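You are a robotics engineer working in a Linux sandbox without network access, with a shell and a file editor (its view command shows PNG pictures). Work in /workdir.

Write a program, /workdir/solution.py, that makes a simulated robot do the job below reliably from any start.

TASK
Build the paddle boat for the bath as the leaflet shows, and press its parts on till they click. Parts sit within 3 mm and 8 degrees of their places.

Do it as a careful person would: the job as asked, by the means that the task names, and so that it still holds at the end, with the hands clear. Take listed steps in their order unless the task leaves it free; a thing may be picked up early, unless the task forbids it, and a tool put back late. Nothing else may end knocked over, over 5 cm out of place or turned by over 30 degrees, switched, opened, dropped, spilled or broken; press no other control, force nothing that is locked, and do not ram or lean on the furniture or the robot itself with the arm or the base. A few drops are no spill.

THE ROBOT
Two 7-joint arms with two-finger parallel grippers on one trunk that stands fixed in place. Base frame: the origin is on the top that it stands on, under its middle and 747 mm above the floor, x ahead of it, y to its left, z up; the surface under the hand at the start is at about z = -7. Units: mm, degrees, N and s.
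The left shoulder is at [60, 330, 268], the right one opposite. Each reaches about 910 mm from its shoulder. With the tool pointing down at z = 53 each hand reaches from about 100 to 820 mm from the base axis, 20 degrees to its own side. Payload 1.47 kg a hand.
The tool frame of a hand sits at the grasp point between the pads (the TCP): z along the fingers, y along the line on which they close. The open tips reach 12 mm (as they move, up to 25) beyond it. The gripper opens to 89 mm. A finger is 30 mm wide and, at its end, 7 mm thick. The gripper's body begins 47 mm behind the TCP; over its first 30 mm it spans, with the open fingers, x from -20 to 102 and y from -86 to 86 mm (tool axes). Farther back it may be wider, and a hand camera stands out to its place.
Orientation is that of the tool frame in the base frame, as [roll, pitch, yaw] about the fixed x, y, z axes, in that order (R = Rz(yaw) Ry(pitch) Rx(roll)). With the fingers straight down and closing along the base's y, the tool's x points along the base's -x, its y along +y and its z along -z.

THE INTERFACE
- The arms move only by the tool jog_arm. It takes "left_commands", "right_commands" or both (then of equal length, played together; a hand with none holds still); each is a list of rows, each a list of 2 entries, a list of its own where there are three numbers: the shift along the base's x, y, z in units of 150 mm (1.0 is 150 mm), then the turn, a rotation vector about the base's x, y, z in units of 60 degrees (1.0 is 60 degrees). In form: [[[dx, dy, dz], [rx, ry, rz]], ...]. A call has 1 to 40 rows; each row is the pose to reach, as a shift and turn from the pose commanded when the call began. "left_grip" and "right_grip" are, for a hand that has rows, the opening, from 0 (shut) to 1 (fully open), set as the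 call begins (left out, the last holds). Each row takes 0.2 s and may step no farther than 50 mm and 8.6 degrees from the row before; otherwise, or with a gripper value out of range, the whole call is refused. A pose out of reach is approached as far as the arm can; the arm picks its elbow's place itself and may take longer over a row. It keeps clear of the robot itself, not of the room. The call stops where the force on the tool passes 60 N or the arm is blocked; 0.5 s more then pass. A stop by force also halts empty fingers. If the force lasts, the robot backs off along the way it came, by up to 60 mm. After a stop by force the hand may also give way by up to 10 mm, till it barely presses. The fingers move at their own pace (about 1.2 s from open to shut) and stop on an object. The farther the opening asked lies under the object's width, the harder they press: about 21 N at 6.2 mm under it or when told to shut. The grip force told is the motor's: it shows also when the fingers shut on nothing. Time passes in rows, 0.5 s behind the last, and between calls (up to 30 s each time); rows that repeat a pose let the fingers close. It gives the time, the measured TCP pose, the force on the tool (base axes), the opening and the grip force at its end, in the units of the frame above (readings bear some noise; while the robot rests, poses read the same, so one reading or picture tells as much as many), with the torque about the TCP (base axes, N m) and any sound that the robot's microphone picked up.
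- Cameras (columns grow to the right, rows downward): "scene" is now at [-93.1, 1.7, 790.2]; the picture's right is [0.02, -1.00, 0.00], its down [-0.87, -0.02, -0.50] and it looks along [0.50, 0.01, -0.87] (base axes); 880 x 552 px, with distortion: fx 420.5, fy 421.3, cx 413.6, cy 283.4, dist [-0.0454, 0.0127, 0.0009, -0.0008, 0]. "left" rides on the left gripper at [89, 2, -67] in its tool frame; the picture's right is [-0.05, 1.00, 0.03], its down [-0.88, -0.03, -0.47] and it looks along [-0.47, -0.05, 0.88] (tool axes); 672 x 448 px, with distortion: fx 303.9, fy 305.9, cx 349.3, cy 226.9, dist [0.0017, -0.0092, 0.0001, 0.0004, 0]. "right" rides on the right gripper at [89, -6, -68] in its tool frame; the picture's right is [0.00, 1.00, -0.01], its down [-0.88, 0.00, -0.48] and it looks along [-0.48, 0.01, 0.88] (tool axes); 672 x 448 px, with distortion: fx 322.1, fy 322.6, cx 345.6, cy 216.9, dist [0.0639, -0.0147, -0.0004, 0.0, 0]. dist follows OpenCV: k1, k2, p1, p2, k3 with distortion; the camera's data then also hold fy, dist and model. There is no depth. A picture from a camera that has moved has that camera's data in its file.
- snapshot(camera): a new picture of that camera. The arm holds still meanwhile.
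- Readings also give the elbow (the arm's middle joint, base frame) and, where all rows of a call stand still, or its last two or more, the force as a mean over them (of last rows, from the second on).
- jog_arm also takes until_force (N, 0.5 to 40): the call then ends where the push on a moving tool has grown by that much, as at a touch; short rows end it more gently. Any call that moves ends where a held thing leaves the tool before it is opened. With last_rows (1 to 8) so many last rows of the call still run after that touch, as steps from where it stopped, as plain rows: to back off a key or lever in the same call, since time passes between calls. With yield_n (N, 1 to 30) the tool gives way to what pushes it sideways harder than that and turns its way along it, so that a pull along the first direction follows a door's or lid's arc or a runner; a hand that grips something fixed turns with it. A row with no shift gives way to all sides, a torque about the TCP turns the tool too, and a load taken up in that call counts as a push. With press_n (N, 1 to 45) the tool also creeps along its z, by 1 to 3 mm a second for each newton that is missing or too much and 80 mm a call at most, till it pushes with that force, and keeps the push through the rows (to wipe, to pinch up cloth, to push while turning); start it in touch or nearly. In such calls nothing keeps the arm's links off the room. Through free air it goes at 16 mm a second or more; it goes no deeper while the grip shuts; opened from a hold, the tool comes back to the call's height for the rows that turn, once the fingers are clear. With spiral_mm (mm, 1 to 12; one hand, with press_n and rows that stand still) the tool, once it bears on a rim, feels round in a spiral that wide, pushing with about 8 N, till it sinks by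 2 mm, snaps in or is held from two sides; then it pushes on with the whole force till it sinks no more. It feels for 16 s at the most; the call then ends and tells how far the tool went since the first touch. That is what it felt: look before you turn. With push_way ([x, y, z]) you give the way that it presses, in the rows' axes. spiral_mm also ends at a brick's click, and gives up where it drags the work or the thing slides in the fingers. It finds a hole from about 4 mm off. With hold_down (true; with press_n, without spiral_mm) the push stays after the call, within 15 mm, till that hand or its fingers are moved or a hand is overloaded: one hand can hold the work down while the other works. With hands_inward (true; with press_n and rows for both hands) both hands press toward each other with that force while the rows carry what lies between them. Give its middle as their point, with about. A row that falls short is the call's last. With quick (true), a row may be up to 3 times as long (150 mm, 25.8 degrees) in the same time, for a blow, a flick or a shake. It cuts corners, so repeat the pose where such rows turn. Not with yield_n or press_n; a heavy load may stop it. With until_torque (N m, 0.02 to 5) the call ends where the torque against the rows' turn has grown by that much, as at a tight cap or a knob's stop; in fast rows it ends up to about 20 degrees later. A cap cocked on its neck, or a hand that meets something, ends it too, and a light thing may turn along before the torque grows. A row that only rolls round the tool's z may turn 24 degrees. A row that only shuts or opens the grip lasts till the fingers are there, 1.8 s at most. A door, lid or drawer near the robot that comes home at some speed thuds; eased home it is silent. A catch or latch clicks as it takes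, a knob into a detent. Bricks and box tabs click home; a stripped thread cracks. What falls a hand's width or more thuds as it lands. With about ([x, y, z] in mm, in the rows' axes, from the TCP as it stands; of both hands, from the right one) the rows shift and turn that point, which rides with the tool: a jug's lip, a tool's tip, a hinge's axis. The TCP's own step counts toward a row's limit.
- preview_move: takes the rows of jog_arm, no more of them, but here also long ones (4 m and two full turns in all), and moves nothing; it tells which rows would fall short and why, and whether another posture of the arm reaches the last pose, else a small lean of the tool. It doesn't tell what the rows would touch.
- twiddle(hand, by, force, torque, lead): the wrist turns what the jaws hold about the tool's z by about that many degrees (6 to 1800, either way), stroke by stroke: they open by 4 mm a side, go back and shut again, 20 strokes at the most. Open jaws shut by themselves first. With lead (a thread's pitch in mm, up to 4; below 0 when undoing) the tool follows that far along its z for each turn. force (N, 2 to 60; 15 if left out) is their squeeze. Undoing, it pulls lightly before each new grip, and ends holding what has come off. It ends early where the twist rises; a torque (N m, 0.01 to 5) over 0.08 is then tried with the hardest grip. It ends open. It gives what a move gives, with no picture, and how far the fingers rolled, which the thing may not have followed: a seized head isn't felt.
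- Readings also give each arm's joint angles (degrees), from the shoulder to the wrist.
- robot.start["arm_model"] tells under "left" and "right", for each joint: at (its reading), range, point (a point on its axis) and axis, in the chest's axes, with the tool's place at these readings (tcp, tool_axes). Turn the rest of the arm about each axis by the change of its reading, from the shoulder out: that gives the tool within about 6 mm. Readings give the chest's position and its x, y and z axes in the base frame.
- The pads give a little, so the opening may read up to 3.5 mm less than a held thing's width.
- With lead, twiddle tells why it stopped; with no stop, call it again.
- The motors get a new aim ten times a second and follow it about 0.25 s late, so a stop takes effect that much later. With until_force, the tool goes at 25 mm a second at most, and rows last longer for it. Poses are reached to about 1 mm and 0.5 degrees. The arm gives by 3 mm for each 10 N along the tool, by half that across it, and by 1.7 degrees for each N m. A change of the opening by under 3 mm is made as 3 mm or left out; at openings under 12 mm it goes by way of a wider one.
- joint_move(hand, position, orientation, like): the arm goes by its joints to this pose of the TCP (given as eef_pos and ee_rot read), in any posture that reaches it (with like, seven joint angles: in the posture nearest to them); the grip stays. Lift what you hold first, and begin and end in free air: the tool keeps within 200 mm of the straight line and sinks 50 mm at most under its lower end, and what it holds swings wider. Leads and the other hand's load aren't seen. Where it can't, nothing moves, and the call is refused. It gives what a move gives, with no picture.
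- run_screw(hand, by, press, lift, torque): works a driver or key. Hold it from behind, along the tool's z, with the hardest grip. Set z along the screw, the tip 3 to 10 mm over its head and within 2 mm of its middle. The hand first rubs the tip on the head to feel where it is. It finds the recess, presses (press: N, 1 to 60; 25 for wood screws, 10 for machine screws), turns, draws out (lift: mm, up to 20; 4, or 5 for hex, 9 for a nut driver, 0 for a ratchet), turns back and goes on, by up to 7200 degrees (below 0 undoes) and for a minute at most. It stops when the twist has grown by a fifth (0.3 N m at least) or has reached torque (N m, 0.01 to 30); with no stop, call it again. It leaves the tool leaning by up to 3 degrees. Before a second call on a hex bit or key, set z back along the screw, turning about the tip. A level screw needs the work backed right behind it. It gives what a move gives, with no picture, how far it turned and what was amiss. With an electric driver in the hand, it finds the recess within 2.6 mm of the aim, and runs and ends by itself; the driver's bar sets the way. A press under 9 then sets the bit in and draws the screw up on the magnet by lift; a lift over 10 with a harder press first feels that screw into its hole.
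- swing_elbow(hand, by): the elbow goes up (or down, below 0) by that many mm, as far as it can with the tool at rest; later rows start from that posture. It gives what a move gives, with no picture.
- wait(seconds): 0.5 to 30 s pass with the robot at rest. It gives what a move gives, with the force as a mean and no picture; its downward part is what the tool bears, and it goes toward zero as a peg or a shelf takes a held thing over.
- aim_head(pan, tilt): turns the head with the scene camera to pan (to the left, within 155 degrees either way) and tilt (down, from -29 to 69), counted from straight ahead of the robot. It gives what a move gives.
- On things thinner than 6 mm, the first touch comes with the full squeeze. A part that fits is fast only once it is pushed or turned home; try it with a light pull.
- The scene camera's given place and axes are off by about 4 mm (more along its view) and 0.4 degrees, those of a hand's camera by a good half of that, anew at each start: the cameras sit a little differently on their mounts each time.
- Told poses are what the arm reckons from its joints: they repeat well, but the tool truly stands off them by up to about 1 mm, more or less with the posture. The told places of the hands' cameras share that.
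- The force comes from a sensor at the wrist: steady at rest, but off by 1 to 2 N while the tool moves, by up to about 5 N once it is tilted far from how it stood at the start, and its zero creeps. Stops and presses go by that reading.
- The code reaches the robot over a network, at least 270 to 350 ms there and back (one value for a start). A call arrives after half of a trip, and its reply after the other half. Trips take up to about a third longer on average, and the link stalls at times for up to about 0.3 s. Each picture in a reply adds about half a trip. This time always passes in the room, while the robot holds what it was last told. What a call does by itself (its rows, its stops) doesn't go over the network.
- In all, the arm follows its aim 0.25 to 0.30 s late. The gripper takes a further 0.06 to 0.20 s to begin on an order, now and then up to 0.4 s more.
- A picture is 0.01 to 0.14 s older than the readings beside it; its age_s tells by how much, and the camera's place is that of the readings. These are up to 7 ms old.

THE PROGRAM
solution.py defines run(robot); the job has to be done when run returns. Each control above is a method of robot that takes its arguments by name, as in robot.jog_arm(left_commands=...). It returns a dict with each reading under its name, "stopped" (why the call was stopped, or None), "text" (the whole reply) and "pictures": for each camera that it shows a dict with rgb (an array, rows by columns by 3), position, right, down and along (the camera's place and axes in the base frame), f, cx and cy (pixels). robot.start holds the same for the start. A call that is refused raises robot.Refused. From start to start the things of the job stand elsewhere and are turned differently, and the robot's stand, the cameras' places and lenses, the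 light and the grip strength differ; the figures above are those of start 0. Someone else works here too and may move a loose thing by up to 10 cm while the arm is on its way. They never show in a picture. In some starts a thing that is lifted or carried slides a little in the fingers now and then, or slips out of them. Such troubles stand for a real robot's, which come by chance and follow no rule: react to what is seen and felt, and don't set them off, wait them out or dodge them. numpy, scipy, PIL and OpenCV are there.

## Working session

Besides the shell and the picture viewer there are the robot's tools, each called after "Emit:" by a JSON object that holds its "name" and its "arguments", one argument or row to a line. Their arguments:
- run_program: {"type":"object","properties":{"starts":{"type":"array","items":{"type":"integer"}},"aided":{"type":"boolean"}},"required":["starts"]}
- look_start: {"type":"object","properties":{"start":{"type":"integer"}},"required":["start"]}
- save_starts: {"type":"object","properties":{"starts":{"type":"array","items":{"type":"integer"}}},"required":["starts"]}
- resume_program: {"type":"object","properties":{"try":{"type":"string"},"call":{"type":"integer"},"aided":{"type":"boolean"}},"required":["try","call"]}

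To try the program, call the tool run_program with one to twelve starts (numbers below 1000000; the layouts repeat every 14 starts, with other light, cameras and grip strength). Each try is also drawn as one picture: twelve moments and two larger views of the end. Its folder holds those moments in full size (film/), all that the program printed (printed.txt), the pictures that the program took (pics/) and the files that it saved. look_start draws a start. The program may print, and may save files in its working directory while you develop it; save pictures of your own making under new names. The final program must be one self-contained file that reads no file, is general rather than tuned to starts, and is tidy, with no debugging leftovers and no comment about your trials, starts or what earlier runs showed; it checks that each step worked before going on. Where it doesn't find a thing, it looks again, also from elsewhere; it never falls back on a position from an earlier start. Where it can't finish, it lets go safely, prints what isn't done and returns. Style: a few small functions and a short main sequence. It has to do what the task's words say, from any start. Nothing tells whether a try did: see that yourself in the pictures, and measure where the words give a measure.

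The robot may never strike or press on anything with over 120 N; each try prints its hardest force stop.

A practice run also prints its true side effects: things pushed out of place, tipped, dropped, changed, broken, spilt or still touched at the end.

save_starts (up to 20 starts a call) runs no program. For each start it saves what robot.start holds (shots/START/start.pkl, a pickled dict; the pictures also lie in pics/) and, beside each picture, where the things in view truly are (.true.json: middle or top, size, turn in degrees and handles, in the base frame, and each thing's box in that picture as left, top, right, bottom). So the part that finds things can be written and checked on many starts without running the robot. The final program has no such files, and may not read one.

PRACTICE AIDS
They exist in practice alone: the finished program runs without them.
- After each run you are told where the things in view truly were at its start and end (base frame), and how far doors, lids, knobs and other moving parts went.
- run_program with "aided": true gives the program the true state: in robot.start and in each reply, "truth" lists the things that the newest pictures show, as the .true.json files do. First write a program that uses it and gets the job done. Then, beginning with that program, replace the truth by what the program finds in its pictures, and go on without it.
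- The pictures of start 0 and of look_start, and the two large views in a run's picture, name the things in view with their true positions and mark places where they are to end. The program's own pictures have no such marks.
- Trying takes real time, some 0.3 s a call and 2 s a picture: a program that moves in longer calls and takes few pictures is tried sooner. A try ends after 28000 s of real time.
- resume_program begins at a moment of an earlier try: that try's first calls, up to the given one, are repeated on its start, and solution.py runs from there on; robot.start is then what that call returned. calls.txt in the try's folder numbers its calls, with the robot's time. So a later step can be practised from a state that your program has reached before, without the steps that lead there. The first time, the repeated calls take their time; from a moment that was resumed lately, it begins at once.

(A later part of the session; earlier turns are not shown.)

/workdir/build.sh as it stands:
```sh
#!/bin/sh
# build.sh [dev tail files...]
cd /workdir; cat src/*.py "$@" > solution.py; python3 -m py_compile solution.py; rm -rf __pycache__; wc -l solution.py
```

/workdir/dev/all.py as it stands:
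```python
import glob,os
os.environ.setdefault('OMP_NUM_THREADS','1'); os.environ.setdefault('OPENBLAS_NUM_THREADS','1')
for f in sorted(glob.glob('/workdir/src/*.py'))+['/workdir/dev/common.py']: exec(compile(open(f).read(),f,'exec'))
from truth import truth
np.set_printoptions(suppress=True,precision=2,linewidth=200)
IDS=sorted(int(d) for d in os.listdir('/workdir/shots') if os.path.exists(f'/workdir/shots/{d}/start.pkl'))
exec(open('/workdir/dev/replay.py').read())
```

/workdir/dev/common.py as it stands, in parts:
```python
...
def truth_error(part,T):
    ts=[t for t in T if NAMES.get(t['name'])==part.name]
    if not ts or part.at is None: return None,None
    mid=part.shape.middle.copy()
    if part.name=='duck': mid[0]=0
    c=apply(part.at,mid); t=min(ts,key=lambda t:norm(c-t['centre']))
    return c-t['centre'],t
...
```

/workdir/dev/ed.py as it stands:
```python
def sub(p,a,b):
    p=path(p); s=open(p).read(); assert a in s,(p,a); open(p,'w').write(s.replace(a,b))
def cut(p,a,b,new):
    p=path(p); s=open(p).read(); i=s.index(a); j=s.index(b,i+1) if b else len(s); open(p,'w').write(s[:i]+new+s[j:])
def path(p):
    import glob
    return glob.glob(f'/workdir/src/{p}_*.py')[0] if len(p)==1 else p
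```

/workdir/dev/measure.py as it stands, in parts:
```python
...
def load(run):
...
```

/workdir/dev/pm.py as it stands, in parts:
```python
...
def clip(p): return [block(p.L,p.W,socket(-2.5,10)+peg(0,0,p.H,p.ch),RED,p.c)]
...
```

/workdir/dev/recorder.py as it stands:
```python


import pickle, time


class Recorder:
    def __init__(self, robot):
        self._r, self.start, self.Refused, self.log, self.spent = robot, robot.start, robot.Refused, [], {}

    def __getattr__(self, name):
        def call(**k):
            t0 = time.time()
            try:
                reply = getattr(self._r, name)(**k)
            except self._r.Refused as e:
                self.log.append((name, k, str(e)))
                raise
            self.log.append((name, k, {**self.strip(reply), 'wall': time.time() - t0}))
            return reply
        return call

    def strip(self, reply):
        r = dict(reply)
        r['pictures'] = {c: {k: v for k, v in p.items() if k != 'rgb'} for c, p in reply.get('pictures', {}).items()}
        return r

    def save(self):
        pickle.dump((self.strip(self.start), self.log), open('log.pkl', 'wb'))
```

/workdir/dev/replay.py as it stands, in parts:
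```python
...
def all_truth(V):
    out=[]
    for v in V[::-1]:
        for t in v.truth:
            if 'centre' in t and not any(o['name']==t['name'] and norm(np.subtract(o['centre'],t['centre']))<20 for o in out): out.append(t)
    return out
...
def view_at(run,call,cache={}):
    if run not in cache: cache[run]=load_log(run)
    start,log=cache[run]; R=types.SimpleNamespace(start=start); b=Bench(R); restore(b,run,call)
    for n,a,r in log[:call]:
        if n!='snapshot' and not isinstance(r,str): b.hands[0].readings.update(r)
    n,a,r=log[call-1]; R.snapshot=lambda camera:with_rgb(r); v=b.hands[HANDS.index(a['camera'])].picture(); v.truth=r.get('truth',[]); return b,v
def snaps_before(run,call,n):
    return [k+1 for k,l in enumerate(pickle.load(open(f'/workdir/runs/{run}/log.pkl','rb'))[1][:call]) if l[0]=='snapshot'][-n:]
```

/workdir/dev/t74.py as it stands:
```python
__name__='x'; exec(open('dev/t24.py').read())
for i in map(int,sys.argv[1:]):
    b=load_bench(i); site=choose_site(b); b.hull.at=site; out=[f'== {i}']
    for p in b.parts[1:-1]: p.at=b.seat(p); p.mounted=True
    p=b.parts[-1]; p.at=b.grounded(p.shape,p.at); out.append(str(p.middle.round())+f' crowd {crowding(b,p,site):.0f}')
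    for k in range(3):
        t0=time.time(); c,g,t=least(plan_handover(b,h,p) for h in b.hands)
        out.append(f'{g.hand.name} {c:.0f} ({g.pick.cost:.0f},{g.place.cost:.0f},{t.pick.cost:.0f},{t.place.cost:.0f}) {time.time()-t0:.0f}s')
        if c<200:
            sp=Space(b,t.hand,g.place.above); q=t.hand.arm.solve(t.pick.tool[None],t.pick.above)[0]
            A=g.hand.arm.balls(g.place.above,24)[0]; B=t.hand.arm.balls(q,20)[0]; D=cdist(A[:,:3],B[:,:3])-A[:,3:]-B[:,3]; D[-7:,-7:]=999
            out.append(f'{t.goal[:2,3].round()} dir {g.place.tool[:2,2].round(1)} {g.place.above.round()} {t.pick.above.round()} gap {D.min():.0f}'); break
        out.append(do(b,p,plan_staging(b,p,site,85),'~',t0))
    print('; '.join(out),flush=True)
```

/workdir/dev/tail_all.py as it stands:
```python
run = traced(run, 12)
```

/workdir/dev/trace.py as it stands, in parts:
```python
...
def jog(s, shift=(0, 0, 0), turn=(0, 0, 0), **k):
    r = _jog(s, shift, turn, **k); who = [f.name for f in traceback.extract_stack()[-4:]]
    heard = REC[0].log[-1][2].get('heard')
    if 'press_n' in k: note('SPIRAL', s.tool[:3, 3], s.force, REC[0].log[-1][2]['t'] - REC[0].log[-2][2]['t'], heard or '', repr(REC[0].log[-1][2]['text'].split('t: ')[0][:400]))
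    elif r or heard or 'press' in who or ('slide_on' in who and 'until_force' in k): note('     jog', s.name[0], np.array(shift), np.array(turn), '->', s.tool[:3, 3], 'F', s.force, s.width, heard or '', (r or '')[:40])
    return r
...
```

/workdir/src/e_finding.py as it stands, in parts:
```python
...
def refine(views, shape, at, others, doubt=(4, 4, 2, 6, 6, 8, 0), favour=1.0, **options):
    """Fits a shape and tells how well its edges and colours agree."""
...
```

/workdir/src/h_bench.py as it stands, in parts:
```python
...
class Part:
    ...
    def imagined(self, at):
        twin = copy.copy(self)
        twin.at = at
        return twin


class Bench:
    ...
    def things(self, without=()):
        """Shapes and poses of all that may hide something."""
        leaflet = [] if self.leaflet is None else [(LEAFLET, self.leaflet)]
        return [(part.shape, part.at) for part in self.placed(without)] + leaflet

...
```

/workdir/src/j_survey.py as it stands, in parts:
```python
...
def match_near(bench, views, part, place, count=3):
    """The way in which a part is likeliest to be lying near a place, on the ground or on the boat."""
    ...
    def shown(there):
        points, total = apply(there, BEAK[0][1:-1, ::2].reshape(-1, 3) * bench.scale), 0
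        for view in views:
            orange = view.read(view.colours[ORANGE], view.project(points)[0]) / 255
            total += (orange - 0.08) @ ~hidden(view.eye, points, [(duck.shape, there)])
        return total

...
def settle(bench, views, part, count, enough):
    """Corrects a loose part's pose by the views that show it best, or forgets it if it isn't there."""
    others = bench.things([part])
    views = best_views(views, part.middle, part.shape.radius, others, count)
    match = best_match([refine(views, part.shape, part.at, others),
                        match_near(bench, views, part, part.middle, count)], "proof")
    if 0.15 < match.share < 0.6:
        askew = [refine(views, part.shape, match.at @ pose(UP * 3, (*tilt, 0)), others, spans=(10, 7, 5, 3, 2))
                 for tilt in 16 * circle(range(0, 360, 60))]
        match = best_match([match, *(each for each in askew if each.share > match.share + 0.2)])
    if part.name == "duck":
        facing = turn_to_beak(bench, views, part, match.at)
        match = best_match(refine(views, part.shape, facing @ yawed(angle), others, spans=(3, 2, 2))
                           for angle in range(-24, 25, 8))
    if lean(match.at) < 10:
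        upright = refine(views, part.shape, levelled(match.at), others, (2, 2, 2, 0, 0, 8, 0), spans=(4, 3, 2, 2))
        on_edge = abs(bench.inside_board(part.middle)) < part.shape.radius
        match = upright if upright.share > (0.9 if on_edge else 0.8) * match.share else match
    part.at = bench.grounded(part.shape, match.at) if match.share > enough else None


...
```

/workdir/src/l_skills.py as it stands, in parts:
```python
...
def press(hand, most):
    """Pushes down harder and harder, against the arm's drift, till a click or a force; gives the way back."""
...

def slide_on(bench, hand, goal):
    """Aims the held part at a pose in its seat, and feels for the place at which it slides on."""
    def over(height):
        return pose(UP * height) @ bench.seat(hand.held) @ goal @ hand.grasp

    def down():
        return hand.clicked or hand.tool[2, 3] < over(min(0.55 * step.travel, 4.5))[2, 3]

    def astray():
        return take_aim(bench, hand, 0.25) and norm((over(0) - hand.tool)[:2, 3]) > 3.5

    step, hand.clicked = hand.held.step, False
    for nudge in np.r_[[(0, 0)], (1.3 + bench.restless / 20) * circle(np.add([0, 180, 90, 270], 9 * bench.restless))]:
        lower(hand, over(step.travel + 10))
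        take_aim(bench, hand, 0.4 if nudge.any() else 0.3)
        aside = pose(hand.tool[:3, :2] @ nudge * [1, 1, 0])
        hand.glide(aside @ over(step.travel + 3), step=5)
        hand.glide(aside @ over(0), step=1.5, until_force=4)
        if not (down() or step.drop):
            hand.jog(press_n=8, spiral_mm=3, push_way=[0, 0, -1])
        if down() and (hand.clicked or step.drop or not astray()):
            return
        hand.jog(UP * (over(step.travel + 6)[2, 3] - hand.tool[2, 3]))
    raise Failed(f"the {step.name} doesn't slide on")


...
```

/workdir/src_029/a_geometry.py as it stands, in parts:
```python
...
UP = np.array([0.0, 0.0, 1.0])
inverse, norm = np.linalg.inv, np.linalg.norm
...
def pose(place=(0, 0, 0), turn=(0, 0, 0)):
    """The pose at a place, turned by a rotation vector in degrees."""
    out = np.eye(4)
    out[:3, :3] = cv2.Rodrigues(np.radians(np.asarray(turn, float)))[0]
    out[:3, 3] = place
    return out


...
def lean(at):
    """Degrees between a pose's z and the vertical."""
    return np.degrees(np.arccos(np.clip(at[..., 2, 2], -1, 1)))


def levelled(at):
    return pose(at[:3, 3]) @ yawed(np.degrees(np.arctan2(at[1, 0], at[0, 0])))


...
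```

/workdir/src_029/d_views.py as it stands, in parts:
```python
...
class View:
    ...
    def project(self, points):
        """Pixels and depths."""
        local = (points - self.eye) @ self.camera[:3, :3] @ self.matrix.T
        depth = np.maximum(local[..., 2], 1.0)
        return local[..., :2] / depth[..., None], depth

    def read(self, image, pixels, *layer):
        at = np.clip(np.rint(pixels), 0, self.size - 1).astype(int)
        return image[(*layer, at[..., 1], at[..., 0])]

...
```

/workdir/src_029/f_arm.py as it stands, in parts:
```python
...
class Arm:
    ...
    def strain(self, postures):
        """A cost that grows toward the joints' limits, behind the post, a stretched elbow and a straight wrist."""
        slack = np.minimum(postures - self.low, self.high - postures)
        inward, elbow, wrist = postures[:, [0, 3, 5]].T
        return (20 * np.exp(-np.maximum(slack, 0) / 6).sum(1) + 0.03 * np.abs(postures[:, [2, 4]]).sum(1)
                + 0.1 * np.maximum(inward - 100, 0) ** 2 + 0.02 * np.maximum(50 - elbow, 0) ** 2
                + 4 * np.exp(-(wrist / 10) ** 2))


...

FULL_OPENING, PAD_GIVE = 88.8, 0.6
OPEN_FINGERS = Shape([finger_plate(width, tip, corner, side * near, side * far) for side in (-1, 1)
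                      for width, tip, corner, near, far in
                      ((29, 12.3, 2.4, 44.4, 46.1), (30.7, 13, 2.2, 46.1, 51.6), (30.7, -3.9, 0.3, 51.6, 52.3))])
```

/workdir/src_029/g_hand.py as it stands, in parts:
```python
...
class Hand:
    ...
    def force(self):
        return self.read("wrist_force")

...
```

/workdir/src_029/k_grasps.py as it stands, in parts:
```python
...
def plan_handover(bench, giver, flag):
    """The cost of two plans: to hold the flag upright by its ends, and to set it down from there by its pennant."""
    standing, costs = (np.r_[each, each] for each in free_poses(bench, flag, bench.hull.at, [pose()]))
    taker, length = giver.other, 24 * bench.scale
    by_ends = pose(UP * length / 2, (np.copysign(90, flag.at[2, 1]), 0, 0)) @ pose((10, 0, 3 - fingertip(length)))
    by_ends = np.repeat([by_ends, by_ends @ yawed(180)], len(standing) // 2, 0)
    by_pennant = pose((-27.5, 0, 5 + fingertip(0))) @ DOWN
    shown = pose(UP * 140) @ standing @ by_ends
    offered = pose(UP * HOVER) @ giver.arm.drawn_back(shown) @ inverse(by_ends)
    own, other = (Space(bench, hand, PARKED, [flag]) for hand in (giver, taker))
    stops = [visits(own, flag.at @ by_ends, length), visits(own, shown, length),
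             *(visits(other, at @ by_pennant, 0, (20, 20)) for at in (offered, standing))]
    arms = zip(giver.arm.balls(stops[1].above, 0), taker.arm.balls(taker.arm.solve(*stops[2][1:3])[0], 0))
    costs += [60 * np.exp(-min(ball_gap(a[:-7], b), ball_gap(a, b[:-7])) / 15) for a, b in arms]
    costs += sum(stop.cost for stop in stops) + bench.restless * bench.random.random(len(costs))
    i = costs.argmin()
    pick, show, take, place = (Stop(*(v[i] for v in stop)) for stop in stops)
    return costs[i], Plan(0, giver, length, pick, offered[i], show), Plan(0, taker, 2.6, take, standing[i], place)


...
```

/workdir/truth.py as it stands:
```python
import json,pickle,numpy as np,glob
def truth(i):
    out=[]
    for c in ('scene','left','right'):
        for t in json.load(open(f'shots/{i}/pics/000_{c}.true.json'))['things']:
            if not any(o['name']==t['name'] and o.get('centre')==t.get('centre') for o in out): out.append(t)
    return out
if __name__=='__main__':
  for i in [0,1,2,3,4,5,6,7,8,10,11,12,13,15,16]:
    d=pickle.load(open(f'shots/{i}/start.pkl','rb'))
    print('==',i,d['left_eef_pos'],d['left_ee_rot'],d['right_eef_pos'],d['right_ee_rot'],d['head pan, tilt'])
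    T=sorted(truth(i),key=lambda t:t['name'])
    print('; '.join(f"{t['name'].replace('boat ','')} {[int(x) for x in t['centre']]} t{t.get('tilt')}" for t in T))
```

View /workdir/v/a.png

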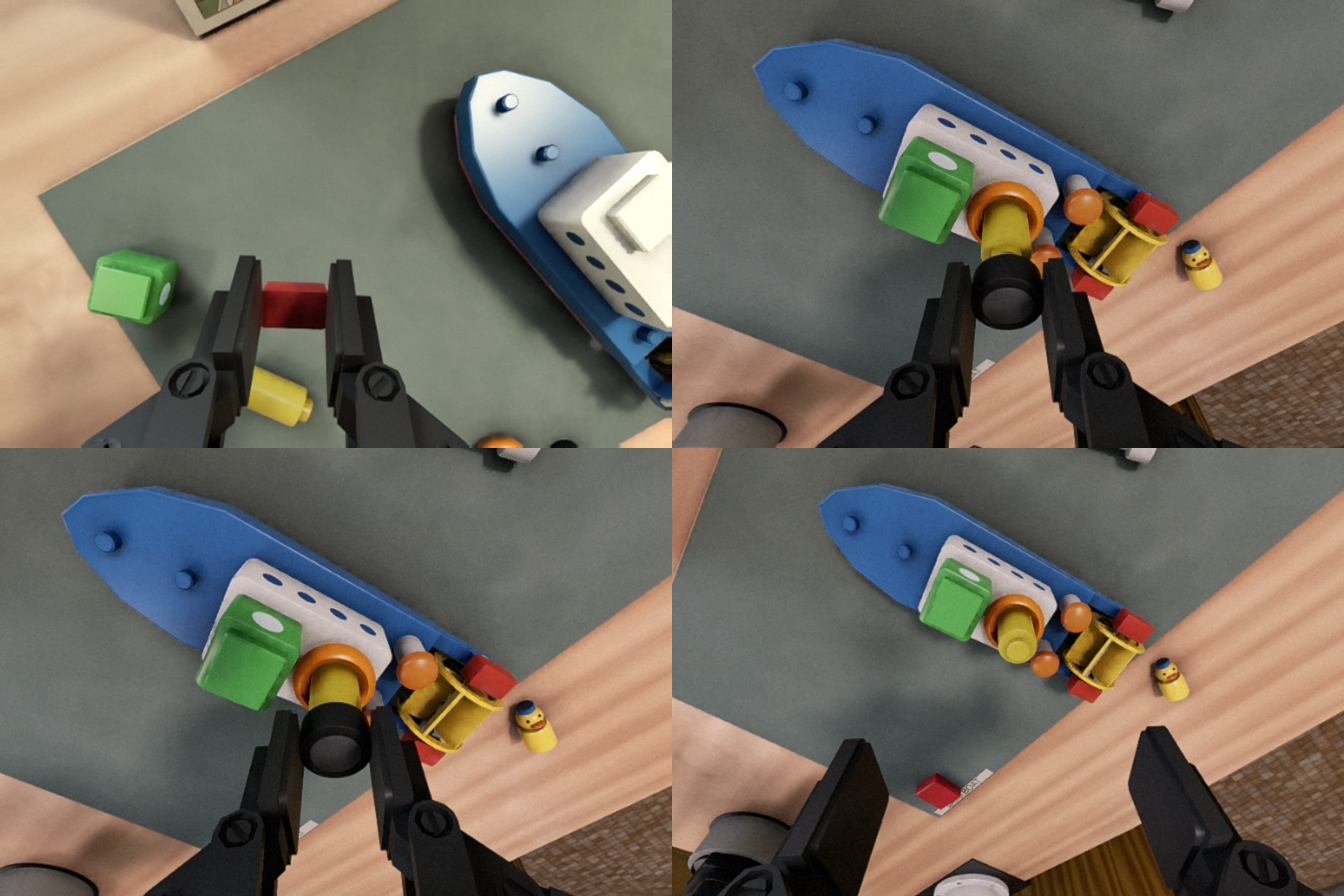

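```bash
cd /workdir; cat > dev/t88.py <<'E'
import pickle,glob,numpy as np,os
np.set_printoptions(suppress=True,precision=1,linewidth=200)
rows=[]
for f in sorted(glob.glob('runs/*/log.pkl')):
    run=f.split('/')[1]
    if run<'011' or os.path.exists(f'runs/{run}/resumed.pkl'): continue
    start,log=pickle.load(open(f,'rb'))
    for k,(n,a,r) in enumerate(log):
        if isinstance(r,str) or n=='snapshot': continue
        h=a.get('hand') or ('left' if 'left_commands' in a else 'right')
        q=np.array(r[h+'_joint angles']); F=np.array(r[h+'_wrist_force']); T=np.array(r[h+'_ft_torque'])
        bad=(n=='joint_move' and np.linalg.norm(F)>6) or F[2]<-6 or (np.linalg.norm(F[:2])>8 and F[2]<15)
        rows.append((*q,bad))
        if bad: print(run,k+1,n[:5],h[0],q.round(),F,np.array(r[h+'_eef_pos']).round(),(r['stopped'] or '')[:60])
R=np.array(rows); print(len(R))
for nm,m in dict(wrist=np.abs(R[:,5])<8,sh=np.abs(R[:,1])<4,both=(np.abs(R[:,5])<8)&(np.abs(R[:,1])<6),elb=R[:,3]>150,ew=(R[:,3]>145)&(np.abs(R[:,5])<8)).items(): print(nm,m.sum(),R[m,7].sum())
E
python3 dev/t88.py | tail -50
```

```text
022_start29 777 jog_a l [ 48.  32.  -0. 106. -28.  46. -67.] [-8.7  4.8 14.4] [479. -39.  47.] 
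027_start43 717 joint l [ -27.   49.    3.   82.   35.  110. -150.] [ 4.1 -1.1 -4.5] [503. 367. 108.] 
027_start43 853 joint l [ -44.   33.    3.  111.   44.   95. -152.] [ 5.1  0.8 -3.1] [446. 431. 111.] 
029_start44 222 jog_a r [ 53.   0.  10. 154.  15.  -4. -13.] [-16.    5.4 -16.7] [289.  68. 107.] stopped in row 3 (right hand): the arm was blocked; the comm
029_start44 223 jog_a r [ 64.  -4.   1. 150.  28.  -1. -27.] [-10.   18.3   7.2] [296.  93. 158.] 
24721
wrist 86 2.0
sh 2388 2.0
both 12 2.0
elb 4040 1.0
ew 21 2.0
```

```bash
cd /workdir; cat > /tmp/e.py <<'E'
exec(open('dev/ed.py').read())
sub('f','+ 4 * np.exp(-(wrist / 10) ** 2))','+ 15 * np.exp(-(wrist / 12) ** 2))')
sub('l','''            slide_on(bench, hand, goal)
            if not part.step.drop:
                hand.jog(*press(hand, 9))
''','''            unloaded = hand.force[2]
            slide_on(bench, hand, goal)
            if not part.step.drop:
                hand.jog(*press(hand, 9))
                hand.jog(UP * ARM_GIVE * np.clip(hand.force[2] - unloaded - 1, 0, 8))
''')
sub('f','FULL_OPENING, PAD_GIVE = 88.8, 0.6\n','FULL_OPENING, PAD_GIVE = 88.8, 0.6\nARM_GIVE = 0.6  # mm for each newton\n')
sub('k','''    costs += sum(stop.cost for stop in stops) +''','''    costs += 60 * np.maximum(shown[:, 1, 2] * np.sign(giver.arm.shoulder[1]), 0)
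    costs += sum(stop.cost for stop in stops) +''')
E
python3 /tmp/e.py; cat > dev/t89.py <<'E'
exec(open('dev/all.py').read())
run='029_start49'; cs=snaps_before(run,151,2); b=view_at(run,cs[0])[0]; V=[view_at(run,c)[1] for c in cs]; p=b.parts[1]; T=all_truth(V)
print(truth_error(p,T),lean(p.at)); others=b.things([p])
for name,at in (('prior',p.at),):
    for spans in ((4,3,2,2),(6,4,2.5,2),(2,2)):
        m=refine(V,p.shape,levelled(at),others,(2,2,2,0,0,8,0),spans=spans); print(name,spans,m.share,truth_error(p.imagined(m.at),T)[0])
m=match_near(b,V,p,p.middle,2); print(m.share,lean(m.at),truth_error(p.imagined(m.at),T)[0])
for z in (0,15,30):
    at=levelled(m.at@pose(UP*z))@pose(-UP*z); u=refine(V,p.shape,at,others,(2,2,2,0,0,8,0),spans=(4,3,2,2)); print(z,u.share,truth_error(p.imagined(u.at),T)[0])
ims=[]
for v in V:
    x,y=v.project(p.middle)[0].astype(int); ims.append(cv2.resize(v.rgb[y-70:y+70,x-70:x+70,::-1],None,fx=4,fy=4))
cv2.imwrite('v/a.png',np.hstack(ims))
E
python3 dev/t89.py; (python3 dev/t74.py 0 1 3 4 5 6 > /tmp/a0 2>&1 & python3 dev/t74.py 7 10 11 12 13 > /tmp/a1 2>&1; wait); cat /tmp/a0 /tmp/a1 | cut -c1-250
```

```text
(array([-0.99, -0.04, -0.83]), {'name': 'ballast block', 'centre': [391.0, 516.0, 18.0], 'size': [47.0, 24.0, 30.0], 'yaw': 41.0, 'tilt': 0, 'foot_top_z': [3.0, 33.0]}) 2.2516144436252294
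prior (4, 3, 2, 2) 0.4916481743583085 [ 0.03 -0.45  0.63]
prior (6, 4, 2.5, 2) 0.49620058615093265 [ 0.04 -0.45  0.64]
prior (2, 2) 0.475853172052478 [-0.06 -0.34  0.57]
0.4900967021070448 6.403199417402523 [-0.69  0.54  0.74]
0 0.29364768512300093 [-1.94  1.88  0.59]
15 0.49304133477350087 [ 0.05 -0.46  0.67]
30 0.49343275493891914 [ 0.07 -0.48  0.68]
== 0; [614. 136.   9.] crowd -36; right 10 (2,1,0,2) 1s; [321. -59.] dir [-0.9  0.5] [ 10.  32.   0. 105.  49. 121. -59.] [ 52.  -2.  -0. 104.  -0.  78. 112.] gap 61
== 1; [440. -55.  15.] crowd -42; right 7 (2,2,0,2) 1s; [480. -43.] dir [-0.9  0.5] [  7.  66.   1.  46.  63. 137. -34.] [39. 20. -0. 75.  0. 85. 99.] gap 61
== 3; [435. 204.  10.] crowd 37; left inf (inf,1,inf,inf) 1s; flag ~ NONE; left inf (inf,1,inf,inf) 1s; flag ~ NONE; left inf (inf,1,inf,inf) 1s; flag ~ NONE
== 4; [378. 263.   7.] crowd -24; right 20 (12,1,0,3) 1s; [248. -66.] dir [-0.9  0.5] [ 11.  21.   0. 122.  48. 117. 116.] [ 61.  -8.  -0. 111.   0.  77. 121.] gap 61
== 5; [195. 367.  14.] crowd -147; left inf (inf,inf,0,61) 1s; flag~ l173(15,2) 31/31 10s; left 28 (7,3,0,3) 1s; [211.  59.] dir [-0.5 -0.9] [  3.  -3.  -0. 154.  66. 103. 116.] [ 72.  -8.  -0. 110.  -0.  78. -78.] gap 47
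== 6; [ 745. -207.   12.] crowd -331; right 12 (4,2,0,2) 1s; [509. -26.] dir [-0.5  0.9] [  2.  41.   1.  91.  71. 109. -45.] [37. 26. -0. 66.  0. 87. 67.] gap 62
== 7; [428. 258.  11.] crowd -17; left 21 (5,3,0,2) 1s; [479.  91.] dir [ 0. -1.] [ -7.  17.   1. 129.  84.  94. 124.] [  48.   23.   -0.   71.   -0.   86. -132.] gap 62
== 10; [414. 181.  13.] crowd 57; right 15 (6,2,0,2) 1s; [492.  14.] dir [-0.5  0.9] [  6.  38.   1.  95.  73. 106. 134.] [34. 17. -0. 80. -0. 83. 64.] gap 62
== 11; [384. 333.  15.] crowd -9; left 29 (5,15,0,2) 1s; [483. 107.] dir [ 0. -1.] [-10.  17.   1. 128.  83.  95. 125.] [  49.   27.    0.   65.    0.   88. -131.] gap 62
== 12; [460. 208.  13.] crowd -6; right 10 (3,2,0,2) 1s; [350. -15.] dir [-0.9  0.5] [ 13.  38.   1.  95.  54. 122. -53.] [ 46.  -4.   0. 106.   0.  78. 106.] gap 62
== 13; [418. 353.   8.] crowd -68; left 17 (3,4,0,2) 1s; [473.  83.] dir [ 0. -1.] [ -6.  16.   1. 131.  85.  93. 123.] [  48.   21.    0.   76.    0.   84. -132.] gap 61
```

View /workdir/v/a.png

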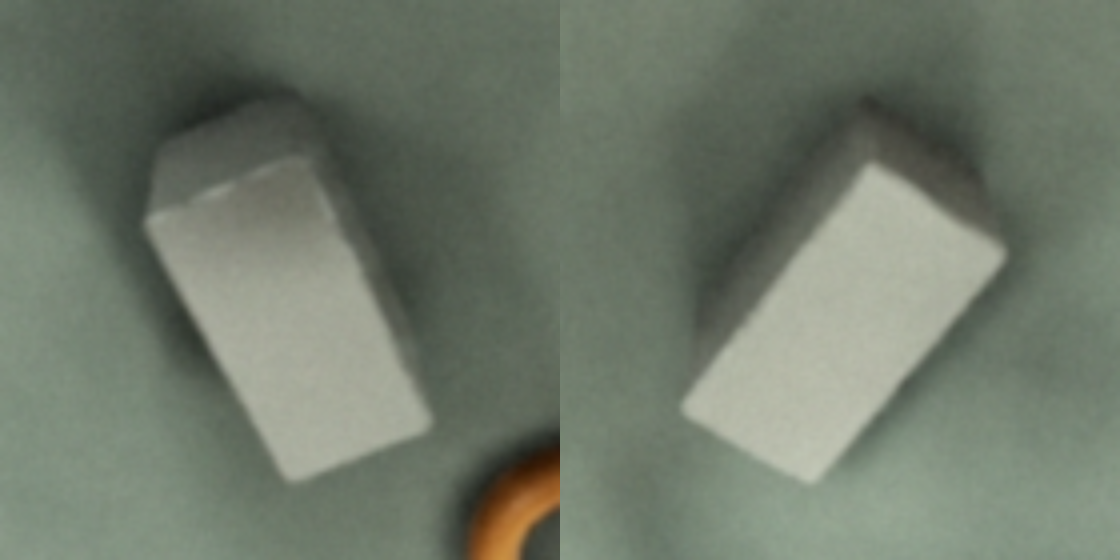

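```bash
cd /workdir; cat > /tmp/e.py <<'E'
exec(open('dev/ed.py').read())
sub('j','''        upright = refine(views, part.shape, levelled(match.at), others, (2, 2, 2, 0, 0, 8, 0), spans=(4, 3, 2, 2))
''','''        level = levelled(match.at @ pose(2 * part.shape.middle)) @ pose(-2 * part.shape.middle)
        upright = refine(views, part.shape, level, others, (2, 2, 2, 0, 0, 8, 0), spans=(4, 3, 2, 2))
''')
E
python3 /tmp/e.py; ./build.sh dev/recorder.py dev/trace.py dev/tail_all.py; cp -r src src_032
```

```text
2118 solution.py
```

Emit:
{"name": "run_program", "arguments": {
  "starts": [57,47,62,53,54,98,59,69],
  "aided": true
}}

```text
start 57: the program ran to its end; ended at 1737 s after 870 calls; force stops 0; side effects: none; picture: runs/032_start57/film.png
truly, at the start (base frame, mm): boat hull middle [283.0, 321.0, 31.0], turned -153.0 degrees; paddle wheel middle [506.0, 96.0, 35.0], turned 64.0 degrees; life ring middle [476.0, 353.0, 12.0], turned 19.0 degrees; boat cabin middle [499.0, 465.0, 27.0], turned -165.0 degrees; axle clip middle [396.0, 168.0, 14.0], turned -100.0 degrees; axle clip middle [353.0, 55.0, 14.0], turned -97.0 degrees; deck vent middle [357.0, 140.0, 17.0], turned 47.0 degrees; deck vent middle [208.0, 101.0, 14.0], turned 168.0 degrees; wheelhouse middle [596.0, 606.0, 21.0], turned 168.0 degrees; smokestack middle [373.0, 608.0, 19.0], turned -139.0 degrees; wheelhouse roof middle [259.0, 593.0, 7.0], turned -14.0 degrees; smokestack crown middle [341.0, 462.0, 14.0], turned -66.0 degrees; duck captain middle [430.0, 27.0, 19.0], turned -94.0 degrees; boat mast middle [529.0, 182.0, 15.0], turned -150.0 degrees; boat flag middle [440.0, -55.0, 14.0], turned 104.0 degrees; bath boat board middle [421.0, 290.0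, 3.0], turned -102.0 degrees
truly, at the end (base frame, mm): boat hull middle [329.0, 122.0, 31.0], turned -105.0 degrees; paddle wheel middle [359.0, 236.0, 42.0], turned 75.0 degrees; life ring middle [335.0, 143.0, 85.0], turned -165.0 degrees; boat cabin middle [329.0, 122.0, 66.0], turned -105.0 degrees; axle clip middle [393.0, 228.0, 57.0], turned 75.0 degrees; axle clip middle [324.0, 246.0, 57.0], turned -105.0 degrees; deck vent middle [368.0, 179.0, 63.0], turned 144.0 degrees; deck vent middle [323.0, 191.0, 63.0], turned 153.0 degrees; wheelhouse middle [323.0, 99.0, 96.0], turned 75.0 degrees; smokestack middle [334.0, 143.0, 104.0], turned -106.0 degrees; wheelhouse roof middle [323.0, 99.0, 114.0], turned -105.0 degrees; smokestack crown middle [334.0, 143.0, 129.0], turned 115.0 degrees; duck captain middle [311.0, 54.0, 68.0], turned -103.0 degrees; boat mast middle [301.0, 16.0, 87.0], turned -118.0 degrees; boat flag middle [304.0, 27.0, 132.0], turned -105.0 degrees; folded pajama top middle [532.0, -363.0, 30.0], turned -12.0 degrees
wall 2504 cpu 385 MB 529

start 47: the program ran to its end; ended at 2641 s after 1227 calls; force stops 0; side effects: none; picture: runs/032_start47/film.png
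truly, at the start (base frame, mm): boat hull middle [263.0, 388.0, 28.0], turned 75.0 degrees; ballast block middle [505.0, 452.0, 21.0], turned -43.0 degrees; paddle wheel middle [253.0, 157.0, 33.0], turned -1.0 degrees; life ring middle [158.0, 560.0, 4.0], turned -171.0 degrees; boat cabin middle [419.0, 440.0, 25.0], turned -82.0 degrees; axle clip middle [366.0, 30.0, 12.0], turned 38.0 degrees; axle clip middle [183.0, 70.0, 12.0], turned 101.0 degrees; deck vent middle [85.0, 208.0, 9.0], turned -151.0 degrees; deck vent middle [401.0, 314.0, 15.0], turned -60.0 degrees; wheelhouse middle [233.0, 771.0, 14.0], turned -64.0 degrees; smokestack middle [407.0, 662.0, 17.0], turned -50.0 degrees; wheelhouse roof middle [476.0, 602.0, 12.0], turned 150.0 degrees; smokestack crown middle [268.0, 572.0, 12.0], turned 55.0 degrees; duck captain middle [433.0, 135.0, 17.0], turned 33.0 degrees; boat mast middle [330.0, 169.0, 13.0], turned 44.0 degrees; boat flag middle [196.0, 367.0, 13.0], turned -110.0 degrees
truly, at the end (base frame, mm): boat hull middle [359.0, 120.0, 28.0], turned 81.0 degrees; paddle wheel middle [340.0, 6.0, 40.0], turned 81.0 degrees; life ring middle [356.0, 98.0, 81.0], turned -46.0 degrees; boat cabin middle [359.0, 120.0, 62.0], turned 81.0 degrees; axle clip middle [375.0, 1.0, 54.0], turned -98.0 degrees; axle clip middle [307.0, 11.0, 54.0], turned -100.0 degrees; deck vent middle [371.0, 54.0, 59.0], turned 87.0 degrees; deck vent middle [327.0, 61.0, 59.0], turned -67.0 degrees; wheelhouse middle [362.0, 142.0, 91.0], turned 81.0 degrees; smokestack middle [356.0, 98.0, 99.0], turned -100.0 degrees; wheelhouse roof middle [362.0, 142.0, 109.0], turned 81.0 degrees; smokestack crown middle [356.0, 98.0, 124.0], turned -44.0 degrees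; duck captain middle [370.0, 187.0, 65.0], turned 81.0 degrees; boat mast middle [375.0, 224.0, 83.0], turned 135.0 degrees; boat flag middle [374.0, 213.0, 126.0], turned 81.0 degrees; bath boat board middle [358.0, 350.0, 1.0], turned -94.0 degrees
399 the clip doesn't click
498 it found no way there; nothing moved
694 the vent has turned in the fingers
1026 it found no way there; nothing moved
wall 3426 cpu 467 MB 507

start 62: the program ran to its end; ended at 1990 s after 930 calls; force stops 0; side effects: none; picture: runs/032_start62/film.png
truly, at the start (base frame, mm): boat hull middle [536.0, -153.0, 26.0], turned -9.0 degrees; ballast block middle [297.0, -147.0, 18.0], turned 113.0 degrees; paddle wheel middle [663.0, -104.0, 30.0], turned -115.0 degrees; life ring middle [433.0, 27.0, 9.0], turned 49.0 degrees; boat cabin middle [400.0, -282.0, 16.0], turned -59.0 degrees; axle clip middle [769.0, -117.0, 10.0], turned 59.0 degrees; axle clip middle [862.0, -69.0, 10.0], turned -76.0 degrees; deck vent middle [512.0, -70.0, 13.0], turned -103.0 degrees; deck vent middle [821.0, -80.0, 13.0], turned 21.0 degrees; wheelhouse middle [178.0, -240.0, 12.0], turned 23.0 degrees; smokestack middle [118.0, -136.0, 8.0], turned 33.0 degrees; wheelhouse roof middle [190.0, -7.0, 6.0], turned 121.0 degrees; smokestack crown middle [382.0, -31.0, 10.0], turned -1.0 degrees; duck captain middle [609.0, -1.0, 14.0], turned -77.0 degrees; boat mast middle [555.0, -226.0, 11.0], turned 142.0 degrees; boat flag middle [745.0, -207.0, 11.0], turned 178.0 degrees
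truly, at the end (base frame, mm): boat hull middle [307.0, -87.0, 26.0], turned 92.0 degrees; paddle wheel middle [313.0, -198.0, 36.0], turned 93.0 degrees; life ring middle [308.0, -108.0, 76.0], turned 57.0 degrees; boat cabin middle [307.0, -87.0, 58.0], turned 92.0 degrees; axle clip middle [345.0, -196.0, 50.0], turned -88.0 degrees; axle clip middle [279.0, -199.0, 50.0], turned 92.0 degrees; deck vent middle [288.0, -148.0, 55.0], turned -86.0 degrees; deck vent middle [332.0, -146.0, 55.0], turned -91.0 degrees; wheelhouse middle [307.0, -65.0, 86.0], turned -88.0 degrees; smokestack middle [308.0, -107.0, 93.0], turned -30.0 degrees; wheelhouse roof middle [307.0, -65.0, 103.0], turned 92.0 degrees; smokestack crown middle [308.0, -107.0, 117.0], turned 38.0 degrees; duck captain middle [305.0, -21.0, 60.0], turned 93.0 degrees; boat mast middle [303.0, 15.0, 78.0], turned 0.0 degrees; boat flag middle [303.0, 4.0, 120.0], turned 92.0 degrees
wall 2534 cpu 353 MB 501

start 53: the program ran to its end; ended at 2145 s after 989 calls; force stops 0; side effects: none; picture: runs/032_start53/film.png
truly, at the start (base frame, mm): boat hull middle [247.0, 390.0, 30.0], turned -87.0 degrees; ballast block middle [182.0, 616.0, 22.0], turned 131.0 degrees; paddle wheel middle [327.0, 207.0, 34.0], turned -85.0 degrees; life ring middle [158.0, 441.0, 12.0], turned 64.0 degrees; boat cabin middle [345.0, 596.0, 27.0], turned -142.0 degrees; axle clip middle [166.0, 343.0, 14.0], turned 53.0 degrees; axle clip middle [167.0, 219.0, 14.0], turned 33.0 degrees; deck vent middle [418.0, 141.0, 17.0], turned -18.0 degrees; deck vent middle [482.0, 217.0, 17.0], turned 30.0 degrees; wheelhouse middle [282.0, 705.0, 23.0], turned 56.0 degrees; smokestack middle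 [360.0, 727.0, 18.0], turned 89.0 degrees; wheelhouse roof middle [124.0, 670.0, 11.0], turned 19.0 degrees; smokestack crown middle [450.0, 433.0, 14.0], turned -17.0 degrees; duck captain middle [333.0, 370.0, 18.0], turned 12.0 degrees; boat mast middle [424.0, 93.0, 15.0], turned -26.0 degrees; boat flag middle [384.0, 333.0, 14.0], turned 115.0 degrees
truly, at the end (base frame, mm): boat hull middle [312.0, 156.0, 30.0], turned 60.0 degrees; paddle wheel middle [255.0, 55.0, 41.0], turned -120.0 degrees; life ring middle [300.0, 138.0, 82.0], turned 58.0 degrees; boat cabin middle [312.0, 156.0, 64.0], turned 60.0 degrees; axle clip middle [224.0, 73.0, 55.0], turned -120.0 degrees; axle clip middle [284.0, 39.0, 55.0], turned 60.0 degrees; deck vent middle [261.0, 113.0, 61.0], turned -111.0 degrees; deck vent middle [300.0, 90.0, 61.0], turned -80.0 degrees; wheelhouse middle [323.0, 176.0, 93.0], turned -121.0 degrees; smokestack middle [301.0, 137.0, 100.0], turned -131.0 degrees; wheelhouse roof middle [323.0, 176.0, 110.0], turned 60.0 degrees; smokestack crown middle [301.0, 137.0, 125.0], turned 46.0 degrees; duck captain middle [345.0, 215.0, 66.0], turned 62.0 degrees; boat mast middle [364.0, 248.0, 84.0], turned -81.0 degrees; boat flag middle [359.0, 238.0, 128.0], turned 60.0 degrees; boat leaflet middle [592.0, 410.0, 138.0], turned -87.0 degrees
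659 the left arm is held up
wall 2937 cpu 479 MB 504

start 54: the program ran to its end; ended at 2575 s after 1234 calls; force stops 0; side effects: none; picture: runs/032_start54/film.png
truly, at the start (base frame, mm): boat hull middle [509.0, 50.0, 28.0], turned 25.0 degrees; ballast block middle [342.0, -157.0, 13.0], turned -35.0 degrees; paddle wheel middle [716.0, 37.0, 32.0], turned 131.0 degrees; life ring middle [434.0, -72.0, 10.0], turned 40.0 degrees; boat cabin middle [406.0, 159.0, 25.0], turned -14.0 degrees; axle clip middle [699.0, 182.0, 12.0], turned -116.0 degrees; axle clip middle [798.0, 254.0, 12.0], turned 153.0 degrees; deck vent middle [926.0, 177.0, 8.0], turned 0.0 degrees; deck vent middle [658.0, 254.0, 15.0], turned -177.0 degrees; wheelhouse middle [313.0, -231.0, 14.0], turned -175.0 degrees; smokestack middle [89.0, -40.0, 10.0], turned 161.0 degrees; wheelhouse roof middle [168.0, 94.0, 11.0], turned 46.0 degrees; smokestack crown middle [271.0, 140.0, 12.0], turned 89.0 degrees; duck captain middle [744.0, 288.0, 16.0], turned 120.0 degrees; boat mast middle [784.0, 83.0, 12.0], turned 109.0 degrees; boat flag middle [459.0, 208.0, 12.0], turned 124.0 degrees
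truly, at the end (base frame, mm): boat hull middle [556.0, 53.0, 28.0], turned 86.0 degrees; paddle wheel middle [548.0, -62.0, 39.0], turned 86.0 degrees; life ring middle [554.0, 32.0, 80.0], turned 0.0 degrees; boat cabin middle [556.0, 53.0, 62.0], turned 86.0 degrees; axle clip middle [583.0, -65.0, 53.0], turned -93.0 degrees; axle clip middle [514.0, -60.0, 53.0], turned -94.0 degrees; deck vent middle [575.0, -11.0, 59.0], turned 57.0 degrees; deck vent middle [529.0, -8.0, 59.0], turned -166.0 degrees; wheelhouse middle [558.0, 76.0, 91.0], turned 86.0 degrees; smokestack middle [555.0, 31.0, 98.0], turned 67.0 degrees; wheelhouse roof middle [558.0, 76.0, 108.0], turned -94.0 degrees; smokestack crown middle [555.0, 31.0, 123.0], turned 116.0 degrees; duck captain middle [561.0, 121.0, 64.0], turned 85.0 degrees; boat mast middle [564.0, 159.0, 82.0], turned 93.0 degrees; boat flag middle [563.0, 148.0, 126.0], turned 88.0 degrees; boat leaflet middle [435.0, 381.0, 139.0], turned 16.0 degrees
726 the right arm is held up
827 it found no way there; nothing moved
1039 the mast is not to be found
wall 3240 cpu 489 MB 535

start 98: the program ran to its end; ended at 3705 s after 1417 calls; force stops 0; side effects: none; picture: runs/032_start98/film.png
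truly, at the start (base frame, mm): boat hull middle [538.0, 41.0, 24.0], turned 6.0 degrees; ballast block middle [341.0, 202.0, 16.0], turned -59.0 degrees; paddle wheel middle [949.0, 168.0, 23.0], turned 24.0 degrees; life ring middle [348.0, 84.0, 6.0], turned 77.0 degrees; boat cabin middle [440.0, -142.0, 14.0], turned -138.0 degrees; axle clip middle [682.0, 171.0, 8.0], turned 159.0 degrees; axle clip middle [727.0, -9.0, 8.0], turned 28.0 degrees; deck vent middle [862.0, 1.0, 8.0], turned -80.0 degrees; deck vent middle [694.0, 99.0, 11.0], turned 111.0 degrees; wheelhouse middle [87.0, 63.0, 10.0], turned -175.0 degrees; smokestack middle [184.0, 64.0, 12.0], turned -68.0 degrees; wheelhouse roof middle [304.0, -184.0, 1.0], turned -11.0 degrees; smokestack crown middle [288.0, 107.0, 8.0], turned -180.0 degrees; duck captain middle [699.0, 228.0, 12.0], turned -111.0 degrees; boat mast middle [760.0, 237.0, 8.0], turned -167.0 degrees; boat flag middle [614.0, 135.0, 8.0], turned -110.0 degrees
truly, at the end (base frame, mm): boat hull middle [510.0, 33.0, 24.0], turned 120.0 degrees; ballast block middle [510.0, 34.0, 35.0], turned 120.0 degrees; paddle wheel middle [949.0, 168.0, 23.0], turned 24.0 degrees; life ring middle [348.0, 84.0, 6.0], turned 77.0 degrees; boat cabin middle [440.0, -142.0, 14.0], turned -138.0 degrees; axle clip middle [682.0, 171.0, 8.0], turned 159.0 degrees; axle clip middle [727.0, -9.0, 8.0], turned 28.0 degrees; deck vent middle [862.0, 1.0, 8.0], turned -80.0 degrees; deck vent middle [694.0, 99.0, 11.0], turned 111.0 degrees; wheelhouse middle [87.0, 63.0, 10.0], turned -175.0 degrees; smokestack middle [184.0, 64.0, 12.0], turned -68.0 degrees; wheelhouse roof middle [304.0, -184.0, 1.0], turned -11.0 degrees; smokestack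 crown middle [288.0, 107.0, 8.0], turned -180.0 degrees; duck captain middle [699.0, 228.0, 12.0], turned -111.0 degrees; boat mast middle [760.0, 237.0, 8.0], turned -167.0 degrees; boat flag middle [614.0, 135.0, 8.0], turned -110.0 degrees
346 the cabin is not to be found
560 the cabin is not to be found
773 the cabin is not to be found
987 the cabin is not to be found
1201 the cabin is not to be found
1415 the cabin is not to be found
1415 the cabin is not to be found
Stopped: the cabin is not to be found. Not fitted: cabin, wheel, clip, clip, vent, vent, stack, wheelhouse, ring, crown, roof, duck, mast, flag
wall 6122 cpu 2803 MB 535

start 59: the program ran to its end; ended at 2116 s after 987 calls; force stops 0; side effects: none; picture: runs/032_start59/film.png
truly, at the start (base frame, mm): boat hull middle [271.0, 365.0, 23.0], turned -99.0 degrees; ballast block middle [191.0, 428.0, 16.0], turned 170.0 degrees; paddle wheel middle [377.0, 138.0, 28.0], turned 170.0 degrees; life ring middle [479.0, 574.0, 7.0], turned 74.0 degrees; boat cabin middle [446.0, 416.0, 20.0], turned 107.0 degrees; axle clip middle [214.0, 161.0, 8.0], turned -121.0 degrees; axle clip middle [269.0, -3.0, 2.0], turned 122.0 degrees; deck vent middle [334.0, 198.0, 11.0], turned -21.0 degrees; deck vent middle [231.0, 93.0, 11.0], turned -105.0 degrees; wheelhouse middle [350.0, 689.0, 17.0], turned -179.0 degrees; smokestack middle [240.0, 776.0, 6.0], turned -13.0 degrees; wheelhouse roof middle [484.0, 668.0, 8.0], turned -21.0 degrees; smokestack crown middle [379.0, 574.0, 8.0], turned 71.0 degrees; duck captain middle [319.0, 292.0, 12.0], turned -136.0 degrees; boat mast middle [402.0, 8.0, 6.0], turned -101.0 degrees; boat flag middle [434.0, 204.0, 9.0], turned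 -165.0 degrees
truly, at the end (base frame, mm): boat hull middle [375.0, 210.0, 23.0], turned -91.0 degrees; paddle wheel middle [377.0, 318.0, 34.0], turned 89.0 degrees; life ring middle [376.0, 230.0, 73.0], turned -42.0 degrees; boat cabin middle [375.0, 210.0, 56.0], turned -91.0 degrees; axle clip middle [409.0, 318.0, 47.0], turned -91.0 degrees; axle clip middle [344.0, 319.0, 47.0], turned 89.0 degrees; deck vent middle [397.0, 269.0, 53.0], turned 80.0 degrees; deck vent middle [355.0, 270.0, 53.0], turned 15.0 degrees; wheelhouse middle [375.0, 188.0, 83.0], turned 89.0 degrees; smokestack middle [375.0, 230.0, 90.0], turned -34.0 degrees; wheelhouse roof middle [375.0, 188.0, 99.0], turned 89.0 degrees; smokestack crown middle [375.0, 230.0, 114.0], turned 38.0 degrees; duck captain middle [374.0, 146.0, 57.0], turned -91.0 degrees; boat mast middle [373.0, 110.0, 75.0], turned 61.0 degrees; boat flag middle [374.0, 120.0, 116.0], turned -91.0 degrees; bath boat board middle [329.0, 367.0, -2.0], turned -92.0 degrees
637 something is in the way
639 the left arm is held up
786 it found no way there; nothing moved
927 it found no way there; nothing moved
wall 2768 cpu 433 MB 511

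start 69: the program ran to its end; ended at 2119 s after 1003 calls; force stops 0; side effects: none; picture: runs/032_start69/film.png
truly, at the start (base frame, mm): boat hull middle [238.0, 361.0, 24.0], turned -75.0 degrees; ballast block middle [82.0, 588.0, 9.0], turned 13.0 degrees; paddle wheel middle [195.0, 103.0, 29.0], turned -127.0 degrees; life ring middle [441.0, 480.0, 5.0], turned 162.0 degrees; boat cabin middle [210.0, 567.0, 21.0], turned 118.0 degrees; axle clip middle [135.0, 399.0, 0.0], turned -83.0 degrees; axle clip middle [299.0, 80.0, 7.0], turned 159.0 degrees; deck vent middle [326.0, 419.0, 10.0], turned 40.0 degrees; deck vent middle [445.0, 258.0, 10.0], turned -138.0 degrees; wheelhouse middle [126.0, 708.0, 12.0], turned -49.0 degrees; smokestack middle [394.0, 625.0, 12.0], turned 180.0 degrees; wheelhouse roof middle [320.0, 689.0, 7.0], turned 75.0 degrees; smokestack crown middle [158.0, 452.0, 7.0], turned -69.0 degrees; duck captain middle [417.0, 160.0, 12.0], turned -86.0 degrees; boat mast middle [409.0, 19.0, 5.0], turned -74.0 degrees; boat flag middle [418.0, 354.0, 8.0], turned 150.0 degrees
truly, at the end (base frame, mm): boat hull middle [295.0, 136.0, 24.0], turned 82.0 degrees; paddle wheel middle [278.0, 16.0, 36.0], turned -98.0 degrees; life ring middle [292.0, 114.0, 79.0], turned 89.0 degrees; boat cabin middle [295.0, 136.0, 59.0], turned 82.0 degrees; axle clip middle [314.0, 12.0, 50.0], turned -98.0 degrees; axle clip middle [242.0, 22.0, 50.0], turned 82.0 degrees; deck vent middle [262.0, 74.0, 56.0], turned -115.0 degrees; deck vent middle [309.0, 68.0, 56.0], turned -55.0 degrees; wheelhouse middle [298.0, 160.0, 90.0], turned -98.0 degrees; smokestack middle [292.0, 114.0, 98.0], turned 64.0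 degrees; wheelhouse roof middle [298.0, 160.0, 108.0], turned 82.0 degrees; smokestack crown middle [292.0, 114.0, 124.0], turned -157.0 degrees; duck captain middle [305.0, 207.0, 62.0], turned 87.0 degrees; boat mast middle [311.0, 246.0, 81.0], turned -121.0 degrees; boat flag middle [307.0, 235.0, 126.0], turned 75.0 degrees; boat leaflet middle [589.0, 370.0, 119.0], turned -86.0 degrees
503 the vent has turned in the fingers
wall 2712 cpu 404 MB 526
```

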